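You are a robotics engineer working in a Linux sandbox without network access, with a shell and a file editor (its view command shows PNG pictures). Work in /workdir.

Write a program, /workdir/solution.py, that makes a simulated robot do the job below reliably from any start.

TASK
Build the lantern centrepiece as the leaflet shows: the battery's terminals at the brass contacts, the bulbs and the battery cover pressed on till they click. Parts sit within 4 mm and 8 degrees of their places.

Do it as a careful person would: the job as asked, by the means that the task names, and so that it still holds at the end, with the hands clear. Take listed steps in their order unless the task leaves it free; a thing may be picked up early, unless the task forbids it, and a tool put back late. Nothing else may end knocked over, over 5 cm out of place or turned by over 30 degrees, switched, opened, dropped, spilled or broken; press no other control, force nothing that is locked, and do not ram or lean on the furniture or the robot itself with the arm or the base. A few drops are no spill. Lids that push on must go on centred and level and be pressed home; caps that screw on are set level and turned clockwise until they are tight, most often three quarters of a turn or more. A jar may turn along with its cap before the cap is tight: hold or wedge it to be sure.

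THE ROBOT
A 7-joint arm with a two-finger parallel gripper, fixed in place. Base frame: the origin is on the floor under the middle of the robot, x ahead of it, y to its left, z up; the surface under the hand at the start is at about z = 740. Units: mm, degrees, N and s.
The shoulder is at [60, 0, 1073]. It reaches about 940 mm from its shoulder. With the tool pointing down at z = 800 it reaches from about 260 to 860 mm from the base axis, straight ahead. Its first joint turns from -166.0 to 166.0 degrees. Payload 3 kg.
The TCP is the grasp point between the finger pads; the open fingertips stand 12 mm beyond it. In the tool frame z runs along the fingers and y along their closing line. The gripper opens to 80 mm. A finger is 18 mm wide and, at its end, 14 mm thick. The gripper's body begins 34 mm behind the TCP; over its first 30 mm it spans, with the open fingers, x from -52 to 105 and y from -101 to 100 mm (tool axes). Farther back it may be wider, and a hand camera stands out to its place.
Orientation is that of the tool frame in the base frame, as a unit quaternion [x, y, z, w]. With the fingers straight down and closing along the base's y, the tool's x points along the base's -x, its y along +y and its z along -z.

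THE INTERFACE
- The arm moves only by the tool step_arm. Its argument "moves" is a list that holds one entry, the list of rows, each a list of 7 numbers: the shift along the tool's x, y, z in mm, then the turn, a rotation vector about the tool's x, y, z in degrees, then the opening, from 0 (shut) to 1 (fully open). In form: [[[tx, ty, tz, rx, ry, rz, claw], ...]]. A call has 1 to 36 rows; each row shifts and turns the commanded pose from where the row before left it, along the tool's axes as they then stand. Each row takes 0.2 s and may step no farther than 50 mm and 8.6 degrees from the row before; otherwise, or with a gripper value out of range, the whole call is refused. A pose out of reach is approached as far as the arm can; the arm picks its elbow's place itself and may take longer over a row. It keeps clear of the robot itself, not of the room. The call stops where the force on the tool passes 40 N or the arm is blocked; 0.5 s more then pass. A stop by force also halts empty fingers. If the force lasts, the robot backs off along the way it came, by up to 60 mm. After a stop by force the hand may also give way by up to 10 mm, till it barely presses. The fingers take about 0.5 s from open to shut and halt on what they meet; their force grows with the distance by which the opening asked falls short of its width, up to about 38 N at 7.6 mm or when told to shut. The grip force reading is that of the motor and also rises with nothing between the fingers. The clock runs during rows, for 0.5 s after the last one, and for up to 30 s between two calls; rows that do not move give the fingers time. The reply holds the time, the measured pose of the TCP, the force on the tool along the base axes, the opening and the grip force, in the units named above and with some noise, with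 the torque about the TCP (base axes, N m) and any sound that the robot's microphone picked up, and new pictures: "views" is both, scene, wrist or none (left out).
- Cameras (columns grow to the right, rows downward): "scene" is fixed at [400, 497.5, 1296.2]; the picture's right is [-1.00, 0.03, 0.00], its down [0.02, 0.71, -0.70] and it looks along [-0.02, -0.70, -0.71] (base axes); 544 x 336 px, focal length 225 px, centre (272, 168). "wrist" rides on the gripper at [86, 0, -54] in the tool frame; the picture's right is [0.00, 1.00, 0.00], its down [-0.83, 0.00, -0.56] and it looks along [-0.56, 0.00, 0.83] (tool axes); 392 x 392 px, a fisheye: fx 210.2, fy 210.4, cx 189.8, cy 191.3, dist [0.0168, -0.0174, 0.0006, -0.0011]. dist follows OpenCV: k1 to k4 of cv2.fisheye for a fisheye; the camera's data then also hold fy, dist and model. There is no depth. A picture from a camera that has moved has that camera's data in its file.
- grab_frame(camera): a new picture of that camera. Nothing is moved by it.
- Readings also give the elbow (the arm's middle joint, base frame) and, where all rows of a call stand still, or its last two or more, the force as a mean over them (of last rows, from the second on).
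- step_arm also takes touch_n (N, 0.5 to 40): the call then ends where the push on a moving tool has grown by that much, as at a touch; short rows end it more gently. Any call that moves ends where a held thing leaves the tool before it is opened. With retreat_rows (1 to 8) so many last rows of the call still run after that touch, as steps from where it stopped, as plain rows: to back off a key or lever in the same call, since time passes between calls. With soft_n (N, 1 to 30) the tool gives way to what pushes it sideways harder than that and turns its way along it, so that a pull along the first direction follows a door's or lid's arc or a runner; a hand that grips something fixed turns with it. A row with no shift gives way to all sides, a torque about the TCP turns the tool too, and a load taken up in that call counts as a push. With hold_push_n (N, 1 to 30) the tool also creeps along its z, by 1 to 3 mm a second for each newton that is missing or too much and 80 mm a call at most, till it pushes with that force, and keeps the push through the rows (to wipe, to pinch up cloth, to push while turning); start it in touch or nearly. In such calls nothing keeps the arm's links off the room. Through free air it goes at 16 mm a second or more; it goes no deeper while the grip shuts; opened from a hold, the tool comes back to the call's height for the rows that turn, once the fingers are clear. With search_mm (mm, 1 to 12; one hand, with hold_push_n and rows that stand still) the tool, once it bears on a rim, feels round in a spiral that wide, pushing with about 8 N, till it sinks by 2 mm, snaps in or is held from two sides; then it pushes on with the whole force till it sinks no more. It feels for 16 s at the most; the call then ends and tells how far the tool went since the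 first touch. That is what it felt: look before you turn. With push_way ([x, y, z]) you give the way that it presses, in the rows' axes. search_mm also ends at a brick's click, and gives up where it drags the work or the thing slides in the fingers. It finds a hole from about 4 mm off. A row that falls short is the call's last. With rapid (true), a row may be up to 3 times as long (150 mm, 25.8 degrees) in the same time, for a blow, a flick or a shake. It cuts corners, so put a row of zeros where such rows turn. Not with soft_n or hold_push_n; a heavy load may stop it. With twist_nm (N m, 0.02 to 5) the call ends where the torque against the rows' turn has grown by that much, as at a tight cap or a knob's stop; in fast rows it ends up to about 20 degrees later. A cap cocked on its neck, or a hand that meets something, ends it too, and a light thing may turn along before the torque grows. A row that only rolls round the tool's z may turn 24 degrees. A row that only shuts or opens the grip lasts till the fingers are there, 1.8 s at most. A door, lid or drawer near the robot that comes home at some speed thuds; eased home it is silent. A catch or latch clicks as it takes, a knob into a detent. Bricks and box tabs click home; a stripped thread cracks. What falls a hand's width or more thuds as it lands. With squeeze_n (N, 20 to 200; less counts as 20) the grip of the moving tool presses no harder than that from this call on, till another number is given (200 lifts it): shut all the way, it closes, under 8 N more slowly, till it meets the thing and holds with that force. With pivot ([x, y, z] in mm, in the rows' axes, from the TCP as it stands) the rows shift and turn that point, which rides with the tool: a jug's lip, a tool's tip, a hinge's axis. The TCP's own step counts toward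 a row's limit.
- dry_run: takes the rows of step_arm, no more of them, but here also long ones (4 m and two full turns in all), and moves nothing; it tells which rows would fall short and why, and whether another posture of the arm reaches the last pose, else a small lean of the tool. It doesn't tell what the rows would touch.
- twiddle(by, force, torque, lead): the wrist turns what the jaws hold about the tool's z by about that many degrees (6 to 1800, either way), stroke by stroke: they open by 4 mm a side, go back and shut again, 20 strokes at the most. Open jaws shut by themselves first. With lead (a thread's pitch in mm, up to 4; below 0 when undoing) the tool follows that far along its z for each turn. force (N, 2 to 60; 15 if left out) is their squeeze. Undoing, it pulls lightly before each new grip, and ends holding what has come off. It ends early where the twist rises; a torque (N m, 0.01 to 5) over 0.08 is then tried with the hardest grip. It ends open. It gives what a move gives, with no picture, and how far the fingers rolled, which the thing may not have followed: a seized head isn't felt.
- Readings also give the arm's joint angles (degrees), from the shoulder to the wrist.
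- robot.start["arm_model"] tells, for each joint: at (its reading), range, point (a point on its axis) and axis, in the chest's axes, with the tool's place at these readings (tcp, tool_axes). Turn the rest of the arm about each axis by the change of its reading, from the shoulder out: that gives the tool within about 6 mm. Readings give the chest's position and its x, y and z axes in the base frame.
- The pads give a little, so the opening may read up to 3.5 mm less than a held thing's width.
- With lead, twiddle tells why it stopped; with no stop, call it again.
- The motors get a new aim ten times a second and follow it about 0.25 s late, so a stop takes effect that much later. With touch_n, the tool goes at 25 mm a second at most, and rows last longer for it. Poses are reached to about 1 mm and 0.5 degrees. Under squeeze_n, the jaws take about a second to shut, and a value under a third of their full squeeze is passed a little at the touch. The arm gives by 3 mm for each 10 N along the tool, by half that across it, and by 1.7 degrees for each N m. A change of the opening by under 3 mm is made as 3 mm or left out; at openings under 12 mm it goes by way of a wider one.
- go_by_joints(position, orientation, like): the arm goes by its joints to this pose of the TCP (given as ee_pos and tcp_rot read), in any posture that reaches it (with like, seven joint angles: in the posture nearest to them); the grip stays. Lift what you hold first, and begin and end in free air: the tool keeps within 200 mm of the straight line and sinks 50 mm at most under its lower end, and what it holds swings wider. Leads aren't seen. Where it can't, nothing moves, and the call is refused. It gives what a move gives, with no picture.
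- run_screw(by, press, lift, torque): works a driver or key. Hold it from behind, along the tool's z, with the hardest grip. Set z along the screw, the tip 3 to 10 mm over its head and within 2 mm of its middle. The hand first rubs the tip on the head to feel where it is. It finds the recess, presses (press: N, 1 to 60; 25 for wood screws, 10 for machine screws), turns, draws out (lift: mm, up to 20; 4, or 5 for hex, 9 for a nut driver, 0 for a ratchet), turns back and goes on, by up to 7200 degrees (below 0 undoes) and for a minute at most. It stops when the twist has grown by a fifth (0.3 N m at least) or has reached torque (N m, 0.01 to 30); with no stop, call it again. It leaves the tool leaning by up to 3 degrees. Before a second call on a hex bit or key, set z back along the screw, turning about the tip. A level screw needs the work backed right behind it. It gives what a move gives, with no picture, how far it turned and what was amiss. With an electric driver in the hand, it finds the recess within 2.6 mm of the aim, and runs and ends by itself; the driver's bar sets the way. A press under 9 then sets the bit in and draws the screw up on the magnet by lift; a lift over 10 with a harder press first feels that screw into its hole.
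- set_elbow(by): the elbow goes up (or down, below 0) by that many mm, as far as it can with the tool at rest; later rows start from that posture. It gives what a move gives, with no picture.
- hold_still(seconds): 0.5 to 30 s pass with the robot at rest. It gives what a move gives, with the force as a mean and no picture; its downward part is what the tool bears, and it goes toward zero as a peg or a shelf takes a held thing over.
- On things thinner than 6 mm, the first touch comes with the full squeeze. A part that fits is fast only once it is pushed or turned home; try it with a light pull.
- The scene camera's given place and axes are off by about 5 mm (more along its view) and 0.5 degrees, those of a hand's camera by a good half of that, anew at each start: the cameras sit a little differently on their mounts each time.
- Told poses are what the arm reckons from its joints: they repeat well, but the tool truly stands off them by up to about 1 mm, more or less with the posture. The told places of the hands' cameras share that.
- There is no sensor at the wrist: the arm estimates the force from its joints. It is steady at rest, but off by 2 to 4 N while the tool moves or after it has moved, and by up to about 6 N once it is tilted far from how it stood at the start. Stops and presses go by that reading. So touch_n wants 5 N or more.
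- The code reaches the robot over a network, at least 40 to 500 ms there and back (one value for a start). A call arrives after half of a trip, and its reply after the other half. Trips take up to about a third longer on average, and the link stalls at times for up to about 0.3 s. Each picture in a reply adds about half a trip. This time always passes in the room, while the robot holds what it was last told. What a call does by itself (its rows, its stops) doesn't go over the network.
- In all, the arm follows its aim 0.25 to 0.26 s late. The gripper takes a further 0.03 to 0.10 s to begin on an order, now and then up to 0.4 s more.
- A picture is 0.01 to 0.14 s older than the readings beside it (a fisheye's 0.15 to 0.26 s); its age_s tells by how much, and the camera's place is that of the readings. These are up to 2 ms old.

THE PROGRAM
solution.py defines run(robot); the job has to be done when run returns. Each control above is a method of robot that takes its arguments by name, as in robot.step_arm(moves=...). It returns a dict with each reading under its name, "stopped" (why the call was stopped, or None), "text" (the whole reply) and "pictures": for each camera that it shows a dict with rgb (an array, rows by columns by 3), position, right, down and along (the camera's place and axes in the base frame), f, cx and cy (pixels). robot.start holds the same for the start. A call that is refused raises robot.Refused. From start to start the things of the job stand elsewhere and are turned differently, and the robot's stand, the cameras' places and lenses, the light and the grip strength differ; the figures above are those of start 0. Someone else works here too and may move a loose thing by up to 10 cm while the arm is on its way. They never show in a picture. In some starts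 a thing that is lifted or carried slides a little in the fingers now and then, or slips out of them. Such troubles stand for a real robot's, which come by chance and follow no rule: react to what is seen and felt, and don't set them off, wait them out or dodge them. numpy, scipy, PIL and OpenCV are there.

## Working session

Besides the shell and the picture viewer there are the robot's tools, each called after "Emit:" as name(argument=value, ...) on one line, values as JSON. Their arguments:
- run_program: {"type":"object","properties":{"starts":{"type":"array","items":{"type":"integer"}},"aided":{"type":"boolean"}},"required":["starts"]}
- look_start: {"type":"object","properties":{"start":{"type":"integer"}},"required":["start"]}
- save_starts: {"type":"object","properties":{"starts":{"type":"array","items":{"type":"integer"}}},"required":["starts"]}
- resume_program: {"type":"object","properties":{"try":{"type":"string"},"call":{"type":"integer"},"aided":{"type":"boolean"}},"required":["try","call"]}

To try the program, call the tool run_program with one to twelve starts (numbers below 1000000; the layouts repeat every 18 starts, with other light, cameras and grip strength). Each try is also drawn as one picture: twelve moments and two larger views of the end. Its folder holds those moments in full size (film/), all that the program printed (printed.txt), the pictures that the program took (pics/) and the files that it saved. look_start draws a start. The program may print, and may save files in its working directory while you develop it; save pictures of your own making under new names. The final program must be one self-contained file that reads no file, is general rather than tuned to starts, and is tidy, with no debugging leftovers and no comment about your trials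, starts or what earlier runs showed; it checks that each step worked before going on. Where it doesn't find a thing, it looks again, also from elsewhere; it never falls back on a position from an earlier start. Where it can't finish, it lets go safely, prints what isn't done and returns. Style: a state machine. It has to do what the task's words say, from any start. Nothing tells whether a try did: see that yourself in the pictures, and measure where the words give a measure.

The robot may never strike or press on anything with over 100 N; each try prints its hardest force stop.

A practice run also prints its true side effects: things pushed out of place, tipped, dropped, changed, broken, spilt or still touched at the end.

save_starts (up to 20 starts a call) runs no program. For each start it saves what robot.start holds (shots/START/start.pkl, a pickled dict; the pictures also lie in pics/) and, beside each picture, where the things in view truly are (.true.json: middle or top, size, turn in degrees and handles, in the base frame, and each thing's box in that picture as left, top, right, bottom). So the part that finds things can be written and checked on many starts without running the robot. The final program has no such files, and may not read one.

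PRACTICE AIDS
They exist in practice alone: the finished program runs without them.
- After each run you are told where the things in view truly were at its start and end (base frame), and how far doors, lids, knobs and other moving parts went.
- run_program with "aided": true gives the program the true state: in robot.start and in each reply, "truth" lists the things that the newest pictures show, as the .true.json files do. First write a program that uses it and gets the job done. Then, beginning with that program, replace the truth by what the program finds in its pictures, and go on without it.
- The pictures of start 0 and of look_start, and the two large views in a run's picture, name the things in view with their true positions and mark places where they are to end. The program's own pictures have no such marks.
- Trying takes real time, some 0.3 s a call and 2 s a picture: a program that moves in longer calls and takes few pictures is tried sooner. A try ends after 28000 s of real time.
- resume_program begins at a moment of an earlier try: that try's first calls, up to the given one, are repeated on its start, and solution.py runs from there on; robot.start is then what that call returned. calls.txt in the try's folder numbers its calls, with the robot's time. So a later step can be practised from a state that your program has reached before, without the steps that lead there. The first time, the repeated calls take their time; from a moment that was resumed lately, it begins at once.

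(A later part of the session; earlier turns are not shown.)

```bash
cd /workdir && ls && wc -l src/*.py && cat build.sh && cat drop.py
```

```text
build.sh
cam.py
d0.npy
dev.py
dims.py
drop.py
ed.py
ex1.py
ex2.py
ex3.py
ex4.py
ex5.py
exlib.py
la.py
lg.sh
lv.py
lw.py
lz.py
m_foot.py
m_parts.py
meas.py
mkresume.py
mont.py
pics
prog.py
resume.py
runs
shots
solution.py
src
src_v1
src_v2
src_v3
start0
t0.py
t1.py
t10.py
t11.py
t12.py
t13.py
t14.py
t15.py
t16.py
t17.py
t18.py
t19.py
t2.py
t20.py
t21.py
t22.py
t23.py
t24.py
t25.py
t26.py
t27.py
t28.py
t29.py
t3.py
t30.py
t31.py
t32.py
t33.py
t34.py
t35.py
t36.py
t37.py
t38.py
t39.py
t4.py
t40.py
t41.py
t42.py
t43.py
t5.py
t6.py
t7.py
t8.py
t9.py
tail.py
v
  240 src/a_geom.py
  239 src/b_view.py
  344 src/c_find.py
  121 src/d_arm.py
  254 src/e_plan.py
  305 src/f_map.py
  479 src/g_job.py
 1982 total
#!/bin/sh
cd /workdir; cat src/[a-y]_*.py > prog.py; cp prog.py solution.py; for f in "$@"; do cat $f >> solution.py; done

# ======== development: let go of parts on the way, to practise the recovery ========
_P=dict(battery=.8,cover=.8); _PO=.25; _MAXD=6
_D=dict(rng=None,left=None,n=0,seen=Counter(),b=None)
_g=Builder.grasp
def _grasp(self):
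    if _D['rng'] is None: _D['rng']=np.random.default_rng(int(self.arm.robot.start['pictures']['wrist']['rgb'].astype(int).sum()))
    k=self.plan.part.kind; r=_D['rng']; _D['b']=self
    p=_P.get(k,_PO)*(0 if _D['seen'][k] and k in _P else 1)
    _D['left']=int(r.choice([2,3,4,5,6,7,8,9,10,11])) if r.random()<p and _D['n']<_MAXD else None
    return _g(self)
Builder.grasp=_grasp
_ch=Builder.check_hold
def _check(self):
    if self.bench.held and _D['left'] is not None:
        _D['left']-=1
        if _D['left']<=0:
            _D['left']=None; _D['n']+=1; _D['seen'][self.bench.held.kind]+=1
            print('TEST DROP',self.bench.held.kind,_f(self.arm.pose[:3,3],0))
            self.arm.jaws(self.arm.gap+14); self.arm.jaws(0)
    _ch(self)
Builder.check_hold=_check
_ins=Builder.try_to_seat
def _seat(self,*a):
    if _D['left'] is not None: _D['left']=1
    return _ins(self,*a)
Builder.try_to_seat=_seat
_pa=Builder.put_aside
def _put(self):
    _D['left']=None; return _pa(self)
Builder.put_aside=_put
```

```bash
cd /workdir && cat src/a_geom.py src/b_view.py
```

```text
"""Builds the lantern centrepiece: battery, cover, stems, bulbs, lanterns.

The hand camera finds the parts by colour and fits their known shapes to the
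edges in its pictures. A state machine then fetches, fits and checks one part
after the other. Poses are 4 x 4 matrices in the base frame (mm, degrees).
"""
from collections import Counter
from dataclasses import dataclass, replace
from enum import Enum, auto
from functools import lru_cache
from itertools import combinations, islice, product

import cv2
import numpy as np
from numpy.linalg import inv, norm
from scipy.spatial import ConvexHull, KDTree
from scipy.spatial.transform import Rotation

# ---------------------------------------------------------------- poses

UP = np.array([0.0, 0.0, 1.0])


def shift(x=0.0, y=0.0, z=0.0):
    pose = np.eye(4)
    pose[:3, 3] = x, y, z
    return pose


def turn(x=0.0, y=0.0, z=0.0):
    pose = np.eye(4)
    pose[:3, :3] = cv2.Rodrigues(np.radians([x, y, z], dtype=float))[0]
    return pose


def nudged(pose, step, pivot=None):
    """The pose shifted and turned by six numbers, given in its parent's axes."""
    pivot = pose[:3, 3] if pivot is None else pivot
    return shift(*(pivot + step[:3])) @ turn(*step[3:6]) @ shift(*-pivot) @ pose


def difference(start, end):
    """The six numbers that nudge one pose into the other."""
    spin = Rotation.from_matrix(end[:3, :3] @ start[:3, :3].T).as_rotvec(degrees=True)
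    return np.r_[end[:3, 3] - start[:3, 3], spin]


def slid(old, new):
    """The new pose at the height of the old one."""
    return shift(z=old[2, 3] - new[2, 3]) @ new


def apply(pose, points):
    return np.asarray(points, float) @ pose[:3, :3].T + pose[:3, 3]


def unit(vectors):
    return vectors / np.maximum(norm(vectors, axis=-1, keepdims=True), 1e-9)


def heading(vector):
    return np.degrees(np.arctan2(vector[1], vector[0]))


def angle(a, b):
    return np.degrees(np.arccos(np.clip(unit(a) @ unit(b), -1, 1)))


def hand(yaw, tilt=0.0):
    """Fingers down and the camera looking toward yaw; a positive tilt raises the camera."""
    return turn(z=yaw) @ turn(y=180 + tilt)


# ---------------------------------------------------------------- shapes

class Piece:
    """A convex solid of one colour, with points strung along its edges."""

    def __init__(self, colour, corners, spacing=2.0, creases=False):
        self.colour, self.corners = colour, np.array(corners, float)
        self.centre = (self.corners.min(0) + self.corners.max(0)) / 2
        self.radius = norm(self.corners - self.centre, axis=1).max()
        hull = ConvexHull(self.corners)
        self.planes = np.unique(hull.equations.round(5), axis=0)
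        edges = []
        for face, others in enumerate(hull.neighbors):
            for k, other in enumerate(others):
                planes = hull.equations[[face, other]]
                bend = planes[0, :3] @ planes[1, :3]
                if other < face or bend > 0.9999:
                    continue
                a, b = self.corners[np.delete(hull.simplices[face], k)]
                count = round(norm(b - a) / spacing + 0.25)
                for along in (np.arange(count) + 0.5) / max(count, 1):
                    edges.append((a + (b - a) * along, unit(b - a), planes, creases and bend < 0.5))
        self.points, self.tangents, self.faces, self.crease = map(np.array, zip(*edges))

    def outline(self, eye):
        """Edge points that show from the eye, their tangents, and which are creases."""
        front = (self.faces @ np.r_[eye, 1] > 0).sum(1)
        keep = (front == 1) | (front == 2) & self.crease
        points, tangents = self.points[keep], self.tangents[keep]
        sense = np.sign((np.cross(tangents, points - eye) * (points - self.centre)).sum(1))
        return points, tangents * sense[:, None], front[keep] == 2

    def hides(self, eye, points, margin=0.02):
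        """Which of the points lie in or behind this piece, as seen from the eye."""
        near = self.planes @ np.r_[eye, 1] - margin
        far = points @ self.planes[:, :3].T + self.planes[:, 3] - margin
        with np.errstate(divide="ignore", invalid="ignore"):
            crossing = near / (near - far)
        enters = np.where(near > 0, crossing, 0).max(1)
        leaves = np.where(far > 0, crossing, 1).min(1)
        return ~((near > 0) & (far > 0)).any(1) & (enters <= leaves)


def box(xs, ys, zs):
    return list(product(xs, ys, zs))


def lathe(*profile, at=(0, 0), sides=28):
    """Corners of a round body with this profile of (radius, height)."""
    turns = np.linspace(0, 2 * np.pi, sides, endpoint=False)
    return [(at[0] + r * np.cos(a), at[1] + r * np.sin(a), z) for r, z in profile for a in turns]


def rod(radius, bottom, top, **options):
    return lathe((radius, bottom), (radius, top), **options)


TABLE = 740.0
FOOT_TOP = 27.8
SOCKET_FLOOR = 7.8
HOLES = [(x, 30.4) for x in (-140, -70, 0, 70, 140)]
POCKET_Y = -22.5
HEAD_TOP = {"short stem": 50.0, "medium stem": 75.0, "long stem": 100.0}
LANTERNS = ("white lantern", "yellow lantern", "red lantern")
ANGULAR = ("foot", "holder", "battery", "cover")
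PIN = 8.0


def foot_shape():
    face = FOOT_TOP + 0.05, FOOT_TOP + 0.1
    holes = [Piece("hole", rod(6, *face, at=hole, sides=20)) for hole in HOLES]
    pocket = [Piece("hole", box((-x, x), (POCKET_Y - y, POCKET_Y + y), face), 4)
              for x, y in ((25.5, 14), (13, 25))]
    return [Piece("wood", box((-169.7, 169.7), (-57.35, 57.35), (0, FOOT_TOP)), 8)] + holes + pocket


def battery_shape():
    return [Piece("navy", box((-23.3, 20.5), (-12.55, 12.55), (0.3, 16)), creases=True),
            Piece("yellow", box((8.5, 20.8), (-12.8, 12.8), (16.05, 16.1)))]


def cover_shape():
    return [Piece("black", box((-29.8, 29.8), (-28.8, 28.8), (3.5, 6.5)), 3),
            Piece("black", box((-15.5, 15.5), (-6.55, 6.55), (6.5, 20.1)), creases=True)]


def stem_shape(top):
    return [Piece("brass", rod(5.75, 0.3, top - 11.6, sides=20)),
            Piece("brass", rod(13.6, top - 11.6, top - 0.3), creases=True),
            Piece("black", rod(3.8, top - 0.3, top + PIN - 0.5, sides=12))]


def bulb_shape():
    dome = [(6.05, 16.3)] + [(6.05 * np.cos(a), 23 + 5.6 * np.sin(a)) for a in np.radians([0, 25, 50, 72])]
    return [Piece("white", rod(7.85, 0.3, 16.3, sides=24)), Piece("cream", lathe(*dome, sides=16), 1.5),
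            Piece("hole", rod(4.1, 0.2, 0.25, sides=16), 1.5)]


def lantern_shape(colour):
    arc = np.radians(np.linspace(-66, 66, 11))
    globe = lathe(*zip(27.2 * np.cos(arc), 23.5 + 23.15 * np.sin(arc) / np.sin(arc[-1])), sides=24)
    return [Piece(colour, globe, 5)] + [Piece("hole", rod(9, z, z + 0.05, sides=20)) for z in (0.25, 46.7)]


SHAPES = {
    "foot": foot_shape(), "battery": battery_shape(), "cover": cover_shape(), "bulb": bulb_shape(),
    **{kind: stem_shape(top) for kind, top in HEAD_TOP.items()},
    **{kind: lantern_shape(kind.split()[0]) for kind in LANTERNS},
    "holder": [Piece("black", box((-120, 120), (-25, 25), (0, 20)), 8)],
    "leaflet": [Piece("paper", box((-210, 210), (0, 190), (0,)) + box((-210, 210), (153, 190), (265,)), 12)],
}

MOUNT = shift(86.2, 0, -53.4) @ turn(y=-34.22) @ turn(z=90)


@lru_cache(maxsize=None)
def fingertips(gap):
    """The black tips, without the outline of their soft pads."""
    pieces = []
    for side in (-1, 1):
        y = side * (gap / 2 + np.array([0, 3.2, 8.9]))
        pieces += [Piece("black", box((-10, 9.2), y[[0, 2]], (-5.45, 8.4)), 1.2),
                   Piece(None, box((-10.2, 9.3), y[:2] - [0.1 * side, 0], (-5.6, 8.5)), 10)]
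    return pieces


@lru_cache(maxsize=None)
def hand_shape(gap):
    """The hand as its own camera sees it."""
    pieces = [Piece("hand", box((-40, 22), (-400, 400), (-90, -33)), 50)]
    for side in (-1, 1):
        y = side * (gap / 2 + np.array([0, 14, 10, 27]))
        pieces += [Piece("hand", box((-9, 9), y[:2], (-6, 9.6)), 10),
                   Piece("hand", box((-9, 9), y[[2, 1]], (-5,)) + box((-9, 9), y[2:], (-24, -34)), 10)]
    return pieces


def extent(shape):
    corners = np.vstack([piece.corners for piece in shape])
    return corners.min(0), corners.max(0)


MIDDLE = {kind: np.mean(extent(shape), axis=0) for kind, shape in SHAPES.items()}


@dataclass(eq=False)
class Thing:
    """Something in the room; a stray one has fallen somewhere, and its pose is known only roughly."""
    kind: str
    pose: np.ndarray
    stray: bool = False

    @property
    def shape(self):
        return SHAPES[self.kind]

    @property
    def centre(self):
        return apply(self.pose, MIDDLE[self.kind])


def floor_under(points, foot):
    """The height of the foot's top or of the table, whichever is under each point."""
    local = apply(inv(foot.pose), points)[..., :2]
    return foot.pose[2, 3] + FOOT_TOP * (abs(local) < extent(foot.shape)[1][:2] - 3).all(-1)


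# ---------------------------------------------------------------- pictures

@dataclass
class Optics:
    """How the hand camera sits on the tool, and its focal length as a share of the told one."""
    mount: np.ndarray
    zoom: float = 1.0


class View:
    """One picture of the hand camera, with the poses of the tool and of what it held."""

    def __init__(self, picture, gap, optics, held=None):
        self.image = np.asarray(picture["rgb"], np.float32)
        self.told_focal = np.array([picture["f"], picture["fy"]])
        self.middle = np.array([picture["cx"], picture["cy"]])
        self.dist = picture["dist"]
        told = shift(*picture["position"])
        axes = np.array([picture["right"], picture["down"], picture["along"]]).T
        told[:3, :3] = Rotation.from_matrix(axes).as_matrix()
        self.tool = told @ inv(MOUNT)
        self.gap, self.optics = gap, optics
        self.held = held and Thing(held.kind, self.tool @ held.pose)

    @property
    def focal(self):
        return self.optics.zoom * self.told_focal

    @property
    def mount(self):
        return self.optics.mount

    @property
    def camera(self):
        return self.tool @ self.mount

    def pixels(self, points):
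        """Where points, given in the camera's frame, fall in the picture."""
        radial = np.maximum(norm(points[..., :2], axis=-1), 1e-9)
        theta = np.arctan2(radial, points[..., 2])
        bent = theta * np.polyval([*self.dist[::-1], 1], np.minimum(theta, 1.3) ** 2)
        return self.middle + self.focal * points[..., :2] * (bent / radial)[..., None]

    def rays(self, pixels):
        """The directions, in the camera's frame, that these pixels look along."""
        flat = (np.asarray(pixels, float) - self.middle) / self.focal
        theta = bent = norm(flat, axis=-1, keepdims=True)
        for _ in range(3):
            theta = bent / np.polyval([*self.dist[::-1], 1], theta ** 2)
        return np.concatenate([unit(flat) * np.sin(theta), np.cos(theta)], axis=-1)

    def on_level(self, pixels, z):
        """Where the rays of these pixels meet the level z."""
        eye, rays = self.camera[:3, 3], self.rays(pixels) @ self.camera[:3, :3].T
        return eye + rays * (z - eye[2]) / np.minimum(rays[..., 2:], -0.02)

    def shows(self, points, hand_hides=True):
        """Which points of the camera's frame are in the picture and clear of the hand."""
        pixels = self.pixels(points)
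        shown = ((pixels > 4) & (pixels < np.array(self.image.shape[1::-1]) - 5)).all(1)
        shown &= norm(pixels - self.middle, axis=1) < 1.02 * self.focal[0]
        if hand_hides:
            beyond = apply(self.mount, 1000 * unit(points))
            for piece in hand_shape(round(self.gap)):
                shown &= ~piece.hides(self.mount[:3, 3], beyond, 1.0)
        return shown

    def edge_offsets(self, pixels, normals, contrast, reach):
        """How far along its normal the nearest clear edge lies from each pixel, and its strength."""
        steps = np.arange(-reach - 1.5, reach + 1.51, 0.25)
        sideways = normals[:, ::-1] * [1, -1]
        profile = 0
        for side in (-0.8, 0, 0.8):
            at = ((pixels + side * sideways)[:, None] + normals[:, None] * steps[:, None]).astype(np.float32)
            profile = profile + cv2.remap(self.image, at[..., 0], at[..., 1], cv2.INTER_CUBIC) / 3
        slope, steps = (profile[:, :-6] - profile[:, 6:]) / 1.5, steps[3:-3]
        strength = np.where(contrast.any(1)[:, None], (slope * contrast[:, None]).sum(2), norm(slope, axis=2) / 1.7)
        before, here, after = strength[:, :-2], strength[:, 1:-1], strength[:, 2:]
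        peaks = np.where((here >= before) & (here > after), here, 0)
        best = (peaks * np.exp(-(steps[1:-1] / reach) ** 2)).argmax(1)
        before, here, after, peak = (a[np.arange(len(best)), best] for a in (before, here, after, peaks))
        fine = 0.5 * (before - after) / np.minimum(before - 2 * here + after, -1e-6)
        return steps[best + 1] + 0.25 * np.clip(fine, -1, 1), peak


# Weights of red, green and blue by which a colour stands out; other colours take any edge.
CONTRAST = {"wood": (0.8, 0, -0.8), "hole": (-0.5, -0.4, -0.1), "black": (-0.33, -0.33, -0.33),
            "red": (0.7, -0.4, -0.3), "yellow": (0.4, 0.4, -0.8), "paper": (0.5, 0.3, 0.2)}
# Pixels; far more than one edge point's scatter, since neighbours err alike.
EDGE_NOISE = 1.8


class Sighting:
    """A shape in one view; placing(x) is its pose in the camera's frame for the unknowns x."""

    def __init__(self, view, shape, placing, others=(), hand_hides=True):
        self.view, self.shape, self.placing = view, shape, placing
        self.others, self.hand_hides = others, hand_hides

    def pixels(self, x, points):
        return self.view.pixels(apply(self.placing(x), points))

    def measure(self, x, reach):
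        pose = self.placing(x)
        eye = inv(pose)[:3, 3]
        found = []
        for piece in (piece for piece in self.shape if piece.colour):
            points, tangents, crease = piece.outline(eye)
            keep = np.ones(len(points), bool)
            for other in self.shape:
                if other is not piece:
                    keep &= ~other.hides(eye, points)
            contrast = np.outer(~crease, CONTRAST.get(piece.colour, (0, 0, 0)))
            found.append(np.hstack([points, tangents, contrast])[keep])
        found = np.vstack(found)
        seen = apply(pose, found[:, :3])
        keep = self.view.shows(seen, self.hand_hides)
        keep &= ~hidden(self.view.camera[:3, 3], apply(self.view.camera, seen), self.others)
        self.points, tangents, contrast = np.hsplit(found[keep], 3)
        self.found = self.normals = np.zeros((0, 2))
        self.strength = np.zeros(0)
        if keep.any():
            pixels = self.pixels(x, self.points)
            along = unit(self.pixels(x, self.points + 0.1 * tangents) - pixels)
            self.normals = along[:, ::-1] * [1, -1]
            offsets, self.strength = self.view.edge_offsets(pixels, self.normals, contrast, reach)
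            self.found = pixels + self.normals * offsets[:, None]
        self.clear = self.strength > 2.0

    def errors(self, x):
        return ((self.pixels(x, self.points) - self.found) * self.normals).sum(1)[self.clear]


class ZoomedSighting(Sighting):
    """A sighting whose last unknown is the error of the focal length, in per cent."""

    def pixels(self, x, points):
        return self.view.middle + (1 + x[-1] / 100) * (super().pixels(x, points) - self.view.middle)


def support(sightings, x):
    """The share of the shapes' visible edges that the pictures show in their places."""
    agreement = 0.0
    for sighting in sightings:
        sighting.measure(x, 3)
        agreement += np.exp(-sighting.errors(x) ** 2) @ np.minimum(sighting.strength[sighting.clear] / 6, 1)
    return agreement / max(sum(len(sighting.points) for sighting in sightings), 20)


def hidden(eye, points, things, margin=1.5):
    """Which points are covered by any of the things, as seen from the eye; the foot's holes are open."""
    covered = np.zeros(len(points), bool)
    for thing in things:
        back = inv(thing.pose)
        local_eye, local = apply(back, eye), apply(back, points)
        rays = unit(local - local_eye)
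        behind = np.zeros(len(points), bool)
        for piece in thing.shape:
            close = norm(np.cross(rays, piece.centre - local_eye), axis=1) < piece.radius + margin
            if close.any() and piece.colour != "hole":
                behind[close] |= piece.hides(local_eye, local[close], margin)
            elif close.any() and thing.kind == "foot":
                behind[close] &= ~piece.hides(local_eye, local[close], 0)
        covered |= behind
    return covered


def fit(sightings, spread, reaches):
    """The unknowns that lay the shapes on the pictures' edges; `spread` is how far they may be from zero."""
    spread = np.maximum(spread, 1e-4)
    x = np.zeros(len(spread))

    def errors(at):
        return np.concatenate([sighting.errors(at) for sighting in sightings])

    for reach in reaches:
        for sighting in sightings:
            sighting.measure(x, reach)
        error = errors(x)
        slopes = np.stack([errors(x + step) - error for step in 0.01 * np.eye(len(x))], 1) / 0.01
        step = np.zeros(len(x))
        for scale in reach * np.array([0.8, 0.5, 0.3, 0.25, 0.25]):
            weighted = slopes.T / (1 + ((error + slopes @ step) / scale) ** 2) / EDGE_NOISE ** 2
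            step = -np.linalg.solve(weighted @ slopes + np.diag(spread ** -2), weighted @ error + x / spread ** 2)
        x = x + step
    return x


def locate(thing, views, spread, others=(), reaches=(4, 2.5, 1.5), pivot=None, riders=()):
    """The thing's pose refined in these views, and its support in each. Riders move along with it."""
    pivot = thing.centre if pivot is None else pivot
    group = [thing, *riders]

    def sighting(view, member):
        back = inv(view.camera)
        covers = [other for other in {*others, *group, view.held} if other and other is not member]
        return Sighting(view, member.shape, lambda x: back @ nudged(member.pose, x, pivot), covers)

    rows = [[sighting(view, member) for member in group] for view in views]
    x = fit(sum(rows, []), spread, reaches)
    return nudged(thing.pose, x, pivot), np.array([support(row, x) for row in rows])


def edges_in_sight(thing, view, others):
    sighting = Sighting(view, thing.shape, lambda x: inv(view.camera) @ thing.pose, others)
    sighting.measure(None, 1)
    return len(sighting.points)


def locate_in_hand(held, view):
    """Like locate, for one view of a thing whose pose is given in the tool's frame."""
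    back = inv(view.mount)
    sightings = [Sighting(view, held.shape, lambda x: back @ nudged(held.pose, x, np.zeros(3)))]
    x = fit(sightings, (0.7, 0.3, 0.8, 0.3, 0.5, 0.3), (3, 2, 1.5))
    return nudged(held.pose, x, np.zeros(3)), support(sightings, x)


def sagged_in_hand(held, view, share):
    """A lower pose between the pads that has clearly more support than `share`, or None."""
    downhill = unit(view.tool[2, :3] * [-1, 0, -1])
    if angle(downhill, -view.mount[:3, 3]) < 25:
        return None
    found = [locate_in_hand(Thing(held.kind, shift(*by * downhill) @ held.pose), view) for by in range(2, 15, 2)]
    pose, better = max(found, key=lambda entry: entry[1])
    return pose if better > max(share + 0.12, 0.45) else None


def calibrate(foot, views):
    """The camera's mount and zoom and the foot's pose, from the fingertips and the foot seen from all sides."""
    def of_foot(view):
        return ZoomedSighting(view, foot.shape, lambda x: inv(view.tool @ nudged(MOUNT, x)) @ nudged(foot.pose, x[6:]))

    feet = [of_foot(view) for view in views]
    tips = [ZoomedSighting(view, fingertips(round(view.gap)), lambda x: inv(nudged(MOUNT, x)), hand_hides=False)
            for view in views]
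    x = fit(feet + tips, (8, 8, 8, 0.8, 0.8, 0.8, 12, 12, 5, 0, 0, 8, 2), (12, 8, 5, 3, 2, 1.5, 1.5))
    return nudged(MOUNT, x), 1 + x[-1] / 100, nudged(foot.pose, x[6:]), support(feet, x)
```

```bash
cd /workdir && cat src/c_find.py
```

```text
# ---------------------------------------------------------------- finding things

TRUSTED = 0.31
# The kinds that a patch of these colours may be.
FAMILIES = [
    (("red",), ("red lantern",)),
    (("yellow",), ("yellow lantern",)),
    (("brass",), tuple(HEAD_TOP)),
    (("navy", "yellow"), ("battery",)),
    (("white",), ("white lantern",)),
    (("white", "cream"), ("bulb",)),
    (("black",), ("cover", "holder")),
    (("wood",), ("foot",)),
]


def grounded(kind, pose):
    """The pose shifted so that the thing's middle is over the origin and its lowest point on z = 0."""
    lowest_z = min(apply(pose, piece.corners)[:, 2].min() for piece in SHAPES[kind])
    return shift(*-apply(pose, MIDDLE[kind])[:2], -lowest_z) @ pose


@lru_cache(maxsize=None)
def resting_poses(kind):
    """The ways in which a kind may rest with its middle over the origin, upright first: (pose, does its turn show)."""
    if kind in HEAD_TOP:
        tipped = [turn(y=90 - np.degrees(np.arctan(8 / (HEAD_TOP[kind] - 12))))]
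    elif kind in LANTERNS:
        tipped = [turn(y=90)]
    else:
        tipped = {"bulb": [turn(y=93)], "cover": [turn(x=180), turn(x=149)],
                  "battery": [turn(x=180), turn(x=90), turn(x=-90), turn(y=-90), turn(y=90)]}.get(kind, [])
    return [(shift(*-MIDDLE[kind][:2]), kind in ANGULAR)] + [(grounded(kind, pose), True) for pose in tipped]


@lru_cache(maxsize=None)
def any_poses(kind):
    """Poses of a kind around the origin that come near every way in which it may be turned."""
    poses = []
    for lean in range(0, 91 if kind in LANTERNS else 181, 30):
        rolls = range(0, 180 if kind == "cover" else 360, 30) if kind in ANGULAR and lean % 180 else [0]
        yaws = range(0, 360, 30) if kind in ANGULAR or lean % 180 else [0]
        poses += [turn(z=yaw) @ turn(y=lean) @ turn(z=roll) for yaw, roll in product(yaws, rolls)]
    return [pose @ shift(*-skin(kind).mean(0)) for pose in poses]


def table_colour(views):
    """The colour of the bare table: the commonest grey among the lighter pixels that look down."""
    samples = []
    for view in views:
        grid = np.array(list(product(range(60, 330, 6), range(40, 230, 6))))
        samples.append(view.image[grid[:, 1], grid[:, 0]])
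    samples = np.vstack(samples)
    grey = samples[np.ptp(samples, axis=1) < 0.22 * samples.mean(1)]
    light = grey[grey.mean(1) > 0.65 * np.percentile(grey.mean(1), 85)]
    return np.median(light, axis=0)


def filled(mask):
    outlines, _ = cv2.findContours(mask.astype(np.uint8), cv2.RETR_EXTERNAL, cv2.CHAIN_APPROX_SIMPLE)
    return cv2.drawContours(np.zeros(mask.shape, np.uint8), outlines, -1, 1, cv2.FILLED) > 0


def grown(mask, pixels):
    return cv2.dilate(mask.astype(np.uint8), np.ones((2 * pixels + 1,) * 2, np.uint8)) > 0


class Overview:
    """A picture from well above the table, sorted into colours."""

    def __init__(self, view, white, table, foot=None):
        self.view, self.table = view, table
        self.back, self.eye = inv(view.camera), view.camera[:3, 3]
        self.size = view.image.shape[:2]
        pixels = np.mgrid[:self.size[0], :self.size[1]][::-1].transpose(1, 2, 0)
        rays = view.rays(pixels[::2, ::2])
        shown = view.shows(1000 * rays.reshape(-1, 3)).reshape(rays.shape[:2])
        shown &= rays @ view.camera[2, :3] < -0.45
        self.shown = ~grown(cv2.resize((~shown).astype(np.uint8), self.size[::-1]), 2)
        if view.held:
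            self.shown &= ~grown(self.paint(view.held), 6)
        self.colours = self.sort_colours(cv2.GaussianBlur(view.image, (0, 0), 0.7) / white)
        if foot:
            self.colours["brass"] &= ~(self.colours["wood"] & grown(self.paint(foot), 2))

    def sort_colours(self, image):
        r, g, b = (image + 0.05).transpose(2, 0, 1)
        warm, red, light = (r - b) / (r + b), (r - g) / (r + g), image.mean(2)
        plain = self.shown & (abs(warm) < 0.035)
        dither = np.where(np.indices(self.size).sum(0) % 2, 255, 0)
        levels = np.where(plain, np.clip(150 * light, 1, 254), dither).astype(np.uint8)

        def against_table(span):
            window = 2 * int(span * self.view.focal[0] / (self.eye[2] - self.table) / 2) + 1
            return 150 * light / np.clip(cv2.medianBlur(levels, min(window, 151)), 40, 200)

        near, wide = against_table(55), against_table(130)
        clipped = self.view.image[..., 0] > 248
        return {
            "red": (red > 0.28) & (warm > 0.3),
            "wood": (warm > 0.1) & ((red > 0.3 * warm) | clipped) & (red < 0.33),
            "yellow": (warm > 0.2) & (red < 0.3 * warm + 0.01) & (wide > 0.45),
            "brass": ((warm > 0.16) | clipped & (warm > 0.04)) & (red < 0.4 * warm + 0.02),
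            "cream": (warm > 0.045) & (warm < 0.22) & (near > 0.85) & (wide > 0.7),
            "white": (abs(warm) < 0.1) & (wide > 0.8) & ((near > 1.1) | (wide > 1.2) | (warm > 0.025) & (near > 0.9)),
            "navy": filled(~grown(~grown((warm < -0.035) & (wide < 0.95), 2), 2)),
            "black": (wide < 0.62) & (warm > -0.08) & (warm < 0.17),
            "hole": wide < 0.8,
            "light": light > 0.75,
            "table": plain & (light > 0.45) & (near > 0.8) & (near < 1.15),
            "paper": (light > 1.17) | (warm > 0.03) & (light > 0.85),
        }

    def paint(self, thing):
        """For each pixel, the number (from 1) of the thing's piece that it would show."""
        canvas = np.zeros(self.size, np.uint8)
        pose = self.back @ thing.pose
        eye = inv(pose)[:3, 3]
        for number, piece in enumerate(thing.shape, 1):
            if number > 1 and thing.shape[0].hides(eye, piece.centre[None])[0]:
                continue
            points = apply(pose, piece.points if piece.radius > 60 else piece.corners)
            points = points[points[:, 2] > 0]
            if len(points):
                outline = cv2.convexHull((8 * self.view.pixels(points)).round().astype(np.int32))
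                cv2.fillConvexPoly(canvas, outline, number, shift=3)
        return canvas

    def shows_table_at(self, spot):
        column, row = self.view.pixels(apply(self.back, [*spot[:2], self.table])).round().astype(int)
        near = np.s_[max(row - 15, 0):max(row + 15, 0), max(column - 15, 0):max(column + 15, 0)]
        return (self.shown[near] & self.colours["light"][near]).sum() > 400

    def open_to_view(self, things):
        covered = np.zeros(self.size, bool)
        for thing in things:
            covered |= self.paint(thing) > 0
        return self.shown & ~grown(covered, 1)

    def sees(self, thing, others=()):
        """Whether nearly all of the thing is in the picture, near enough and not covered."""
        corners = apply(thing.pose, np.vstack([piece.corners[::3 if len(piece.corners) > 8 else 1]
                                               for piece in thing.shape]))
        columns, rows = self.view.pixels(apply(self.back, corners)).round().astype(int).T
        inside = self.shown[np.clip(rows, 0, self.size[0] - 1), np.clip(columns, 0, self.size[1] - 1)]
        if inside.mean() < 0.85 or norm(thing.centre - self.eye) > 520:
            return False
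        return (inside & ~hidden(self.eye, corners + 2 * UP, others, 0)).mean() > 0.8

    def likeness(self, thing, free):
        """How well the colours inside the thing's outline are its own, and those around it are not."""
        canvas = self.paint(thing)
        inside = np.flatnonzero((canvas > 0) & free)
        around = np.flatnonzero(grown(canvas, 3) & ~grown(canvas, 1) & free)
        if not len(inside) or not len(around):
            return 0.0
        own = [self.colours[piece.colour] for piece in thing.shape]
        right = sum(mask.flat[inside[canvas.flat[inside] == number]].sum() for number, mask in enumerate(own, 1))
        return right / len(inside) * (1 - own[0].flat[around].mean())

    def laid_over(self, thing, free, patch):
        """The thing shifted on the table till its middle in the picture is that of the patch."""
        for _ in range(2):
            where = np.flatnonzero(self.paint(thing))
            where = where[free.flat[where]]
            if len(where):
                middles = [np.mean(np.unravel_index(p, self.size), axis=1)[::-1] for p in (where, patch)]
                spots = self.view.on_level(middles, thing.centre[2])
                thing.pose = shift(*(spots[1] - spots[0])) @ thing.pose
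        return thing

    def explanations(self, patch, kinds, free):
        """Things that would look like this patch of pixels."""
        pixels = np.transpose(np.unravel_index(patch, self.size))[:, ::-1]
        for kind in kinds:
            for pose, turn_shows in resting_poses(kind):
                spot = self.view.on_level(pixels.mean(0), self.table + apply(pose, MIDDLE[kind])[2])
                place = shift(spot[0], spot[1], self.table)
                if not 0.45 < len(patch) / max(np.count_nonzero(self.paint(Thing(kind, place @ pose))), 1) < 1.9:
                    continue
                yaws = [0]
                if turn_shows:
                    outline = self.view.on_level(pixels, spot[2])[:, :2].astype(np.float32)
                    yaws = cv2.minAreaRect(outline)[2] + np.arange(0, 360, 90 if kind in ("foot", "holder") else 30)
                guesses = [self.laid_over(Thing(kind, place @ turn(z=yaw) @ pose), free, patch) for yaw in yaws]
                rough = [self.likeness(guess, free) for guess in guesses]
                for k in np.argsort(rough)[::-1][:4 if kind == "cover" else 2]:
                    if rough[k] > max(0.25, max(rough) - 0.1):
                        yield guesses[k]

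    def leaflet_guesses(self):
        """Leaflets that stand on a long straight border of a big pale patch, facing the robot."""
        mask = ~grown(~grown(self.colours["paper"] & self.shown, 2), 4)
        outlines, _ = cv2.findContours(grown(mask, 2).astype(np.uint8), cv2.RETR_EXTERNAL, cv2.CHAIN_APPROX_NONE)
        for outline in outlines:
            if cv2.contourArea(outline) > 2500:
                spots = self.view.on_level(outline[:, 0], self.table)[:, :2].astype(np.float32)
                corners = cv2.approxPolyDP(cv2.convexHull(spots, clockwise=True), 8, True)[:, 0]
                for left, right in zip(np.roll(corners, -1, axis=0), corners):
                    yaw = heading(right - left)
                    if 130 < norm(right - left) < 460 and angle(turn(z=yaw)[:2, 1], left + right) < 55:
                        for end, side in ((left, 1), (right, -1)):
                            yield Thing("leaflet", shift(*end, self.table) @ turn(z=yaw) @ shift(x=210 * side))

    def patches(self, colours, free):
        """The connected patches of these colours, as masks."""
        mask = np.any([self.colours[colour] for colour in colours], axis=0) & free
        mask = filled(~grown(~grown(mask, 1), 1)) & free
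        _, labels, stats, _ = cv2.connectedComponentsWithStats(mask.astype(np.uint8))
        return [labels == label for label in 1 + np.flatnonzero(stats[1:, cv2.CC_STAT_AREA] > 25)]

    def guesses(self, known, wanted):
        """Things of the wanted kinds, resting on the table, that may explain what the known ones leave over."""
        free = self.open_to_view(known)
        for colours, kinds in FAMILIES:
            for patch in self.patches(colours, free):
                rim = grown(patch, 5) & ~grown(patch, 2) & free
                if rim.any() and self.colours["table"][rim].mean() > 0.4:
                    yield from self.explanations(np.flatnonzero(patch), [k for k in kinds if k in wanted], free)

    def stray_rays(self, kind, known):
        """Directions from the eye to unexplained patches, even on the foot, of the kind's colour and about its size."""
        colours = next(colours for colours, kinds in FAMILIES if kind in kinds)
        free = self.open_to_view([thing for thing in known if thing.kind not in ("foot", "battery")])
        for patch in self.patches(colours, free):
            spot = self.view.on_level(np.argwhere(patch).mean(0)[::-1], self.table + 20)
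            if 0.25 < patch.sum() / max(np.count_nonzero(self.paint(Thing(kind, shift(*spot - MIDDLE[kind])))), 1) < 3:
                yield unit(spot - self.eye)


def alike(a, b, within=3):
    """Whether two guesses are the same thing in the same pose."""
    if a.kind != b.kind or norm(a.centre - b.centre) > within:
        return False
    along, up = (a.pose[:3, axis] @ b.pose[:3, axis] for axis in (0, 2))
    if a.kind in ANGULAR:
        return min(up, abs(along) if a.kind in ("holder", "cover") else along) > 0.94
    return (abs(up) if a.kind in LANTERNS else up) > 0.94


def overlap(a, b):
    """Whether two things would stand inside each other."""
    def reaches_into(one, other):
        points = apply(inv(other.pose) @ one.pose, [piece.centre for piece in one.shape])
        return any(((points @ piece.planes[:, :3].T + piece.planes[:, 3]).max(1) < 3).any() for piece in other.shape)
    return reaches_into(a, b) or reaches_into(b, a)


def borne_out(thing, overviews, others, spread):
    """The thing's pose refined in these pictures, and how well the best three bear it out."""
    pose, shares = locate(thing, [overview.view for overview in overviews], spread, others)
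    scores = shares * [overview.likeness(Thing(thing.kind, pose), overview.shown) for overview in overviews]
    return pose, np.sort(scores)[-3:].prod() ** (1 / min(len(scores), 3))


def trust(thing, overviews, others):
    """Refines the thing's place in the pictures that show it, and tells how well two or more bear it out."""
    overviews = [overview for overview in overviews if overview.sees(thing, others)]
    overviews = sorted(overviews, key=lambda overview: norm(overview.eye - thing.centre))[:6]
    looks = np.array([overview.likeness(thing, overview.shown) for overview in overviews])
    clearest = np.argsort(-looks)[:4]
    if len(overviews) < 2 or np.median(looks[clearest]) < 0.12:
        return 0.0
    spread = (12, 12, 8 if thing.kind == "foot" else 1, 0, 0, 30)
    pose, score = borne_out(thing, [overviews[k] for k in clearest], others, spread)
    thing.pose = slid(thing.pose, pose)
    return score


def find_things(overviews, known, wanted):
    """As many of the wanted things (a count for each kind) as the pictures show, the surest first."""
    found, wanted = [], Counter(wanted)
    for _ in range(2):
        guesses = []
        for overview in overviews:
            for guess in overview.guesses(known + found, +wanted):
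                if not any(alike(guess, other) for other in guesses):
                    guesses.append(guess)
        scores = [trust(guess, overviews, known + found) for guess in guesses]
        for k in np.argsort(scores)[::-1]:
            guess = guesses[k]
            if scores[k] > TRUSTED and wanted[guess.kind] > 0 and not any(overlap(guess, t) for t in known + found):
                found.append(guess)
                wanted[guess.kind] -= 1
        if not +wanted:
            break
    return found


def stray_spots(kind, overviews, known):
    """Places where the rays to unexplained patches of this kind meet, the best attested first."""
    rays = [(overview.eye, ray) for overview in overviews for ray in overview.stray_rays(kind, known)]
    spots = np.zeros((0, 3))
    for (eye, ray), (other_eye, other_ray) in combinations(rays, 2):
        along = np.linalg.lstsq(np.c_[ray, -other_ray], other_eye - eye, rcond=None)[0]
        ends = eye + along[0] * ray, other_eye + along[1] * other_ray
        if angle(ray, other_ray) > 12 and norm(ends[0] - ends[1]) < 8 and -5 < ends[0][2] - overviews[0].table < 150:
            spots = np.vstack([spots, np.mean(ends, axis=0)])
    while len(spots):
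        apart = norm(spots[:, None] - spots, axis=2)
        thickest = apart[(apart < 12).sum(1).argmax()]
        yield spots[thickest < 12].mean(0)
        spots = spots[thickest > 30]


def find_stray(kind, spot, overviews, known, foot):
    """A thing of this kind that lies near the spot at any height and lean, or None."""
    def merit(entry):
        """Poses that neither float nor sink in are preferred."""
        points = apply(entry[0], skin(kind))
        return entry[1] * (1 if -4 < (points[:, 2] - floor_under(points, foot)).min() < 6 else 0.6)

    if len(overviews) < 2:
        return None
    spot = next((better for better in stray_spots(kind, overviews, known) if norm(better - spot) < 25), spot)
    guesses = [Thing(kind, shift(*spot) @ pose) for pose in any_poses(kind)]
    guesses.sort(key=lambda guess: -sum(overview.likeness(guess, overview.shown) for overview in overviews))
    for count in (30, 6):
        found = [borne_out(guess, overviews, known, (8, 8, 8, 25, 25, 25)) for guess in guesses[:count]]
        found.sort(key=merit, reverse=True)
        guesses = [Thing(kind, pose, stray=True) for pose, _ in found]
    return guesses[0] if found[0][1] > 0.8 * TRUSTED else None


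def find_leaflet(overviews):
    """The leaflet whose sheet is pale, with bare table around it, in all the pictures; or None."""
    def score(leaflet):
        inside = around = 0
        for overview in overviews:
            sheet = overview.paint(leaflet) > 0
            pale = overview.colours["paper"]
            inside += (2 * pale[sheet & overview.shown] - 1.0).sum()
            around += pale[grown(sheet, 10) & ~grown(sheet, 2) & overview.shown].sum()
        return inside - 2 * around

    guesses = [guess for overview in overviews for guess in overview.leaflet_guesses()]
    leaflet = max(guesses, key=score, default=None)
    if leaflet is None or score(leaflet) < 2000:
        return None
    views = [overview.view for overview in overviews if overview.paint(leaflet).any()]
    leaflet.pose, _ = locate(leaflet, views, (35, 35, 1, 0, 0, 10), reaches=(10, 6, 4, 2))
    return leaflet
```

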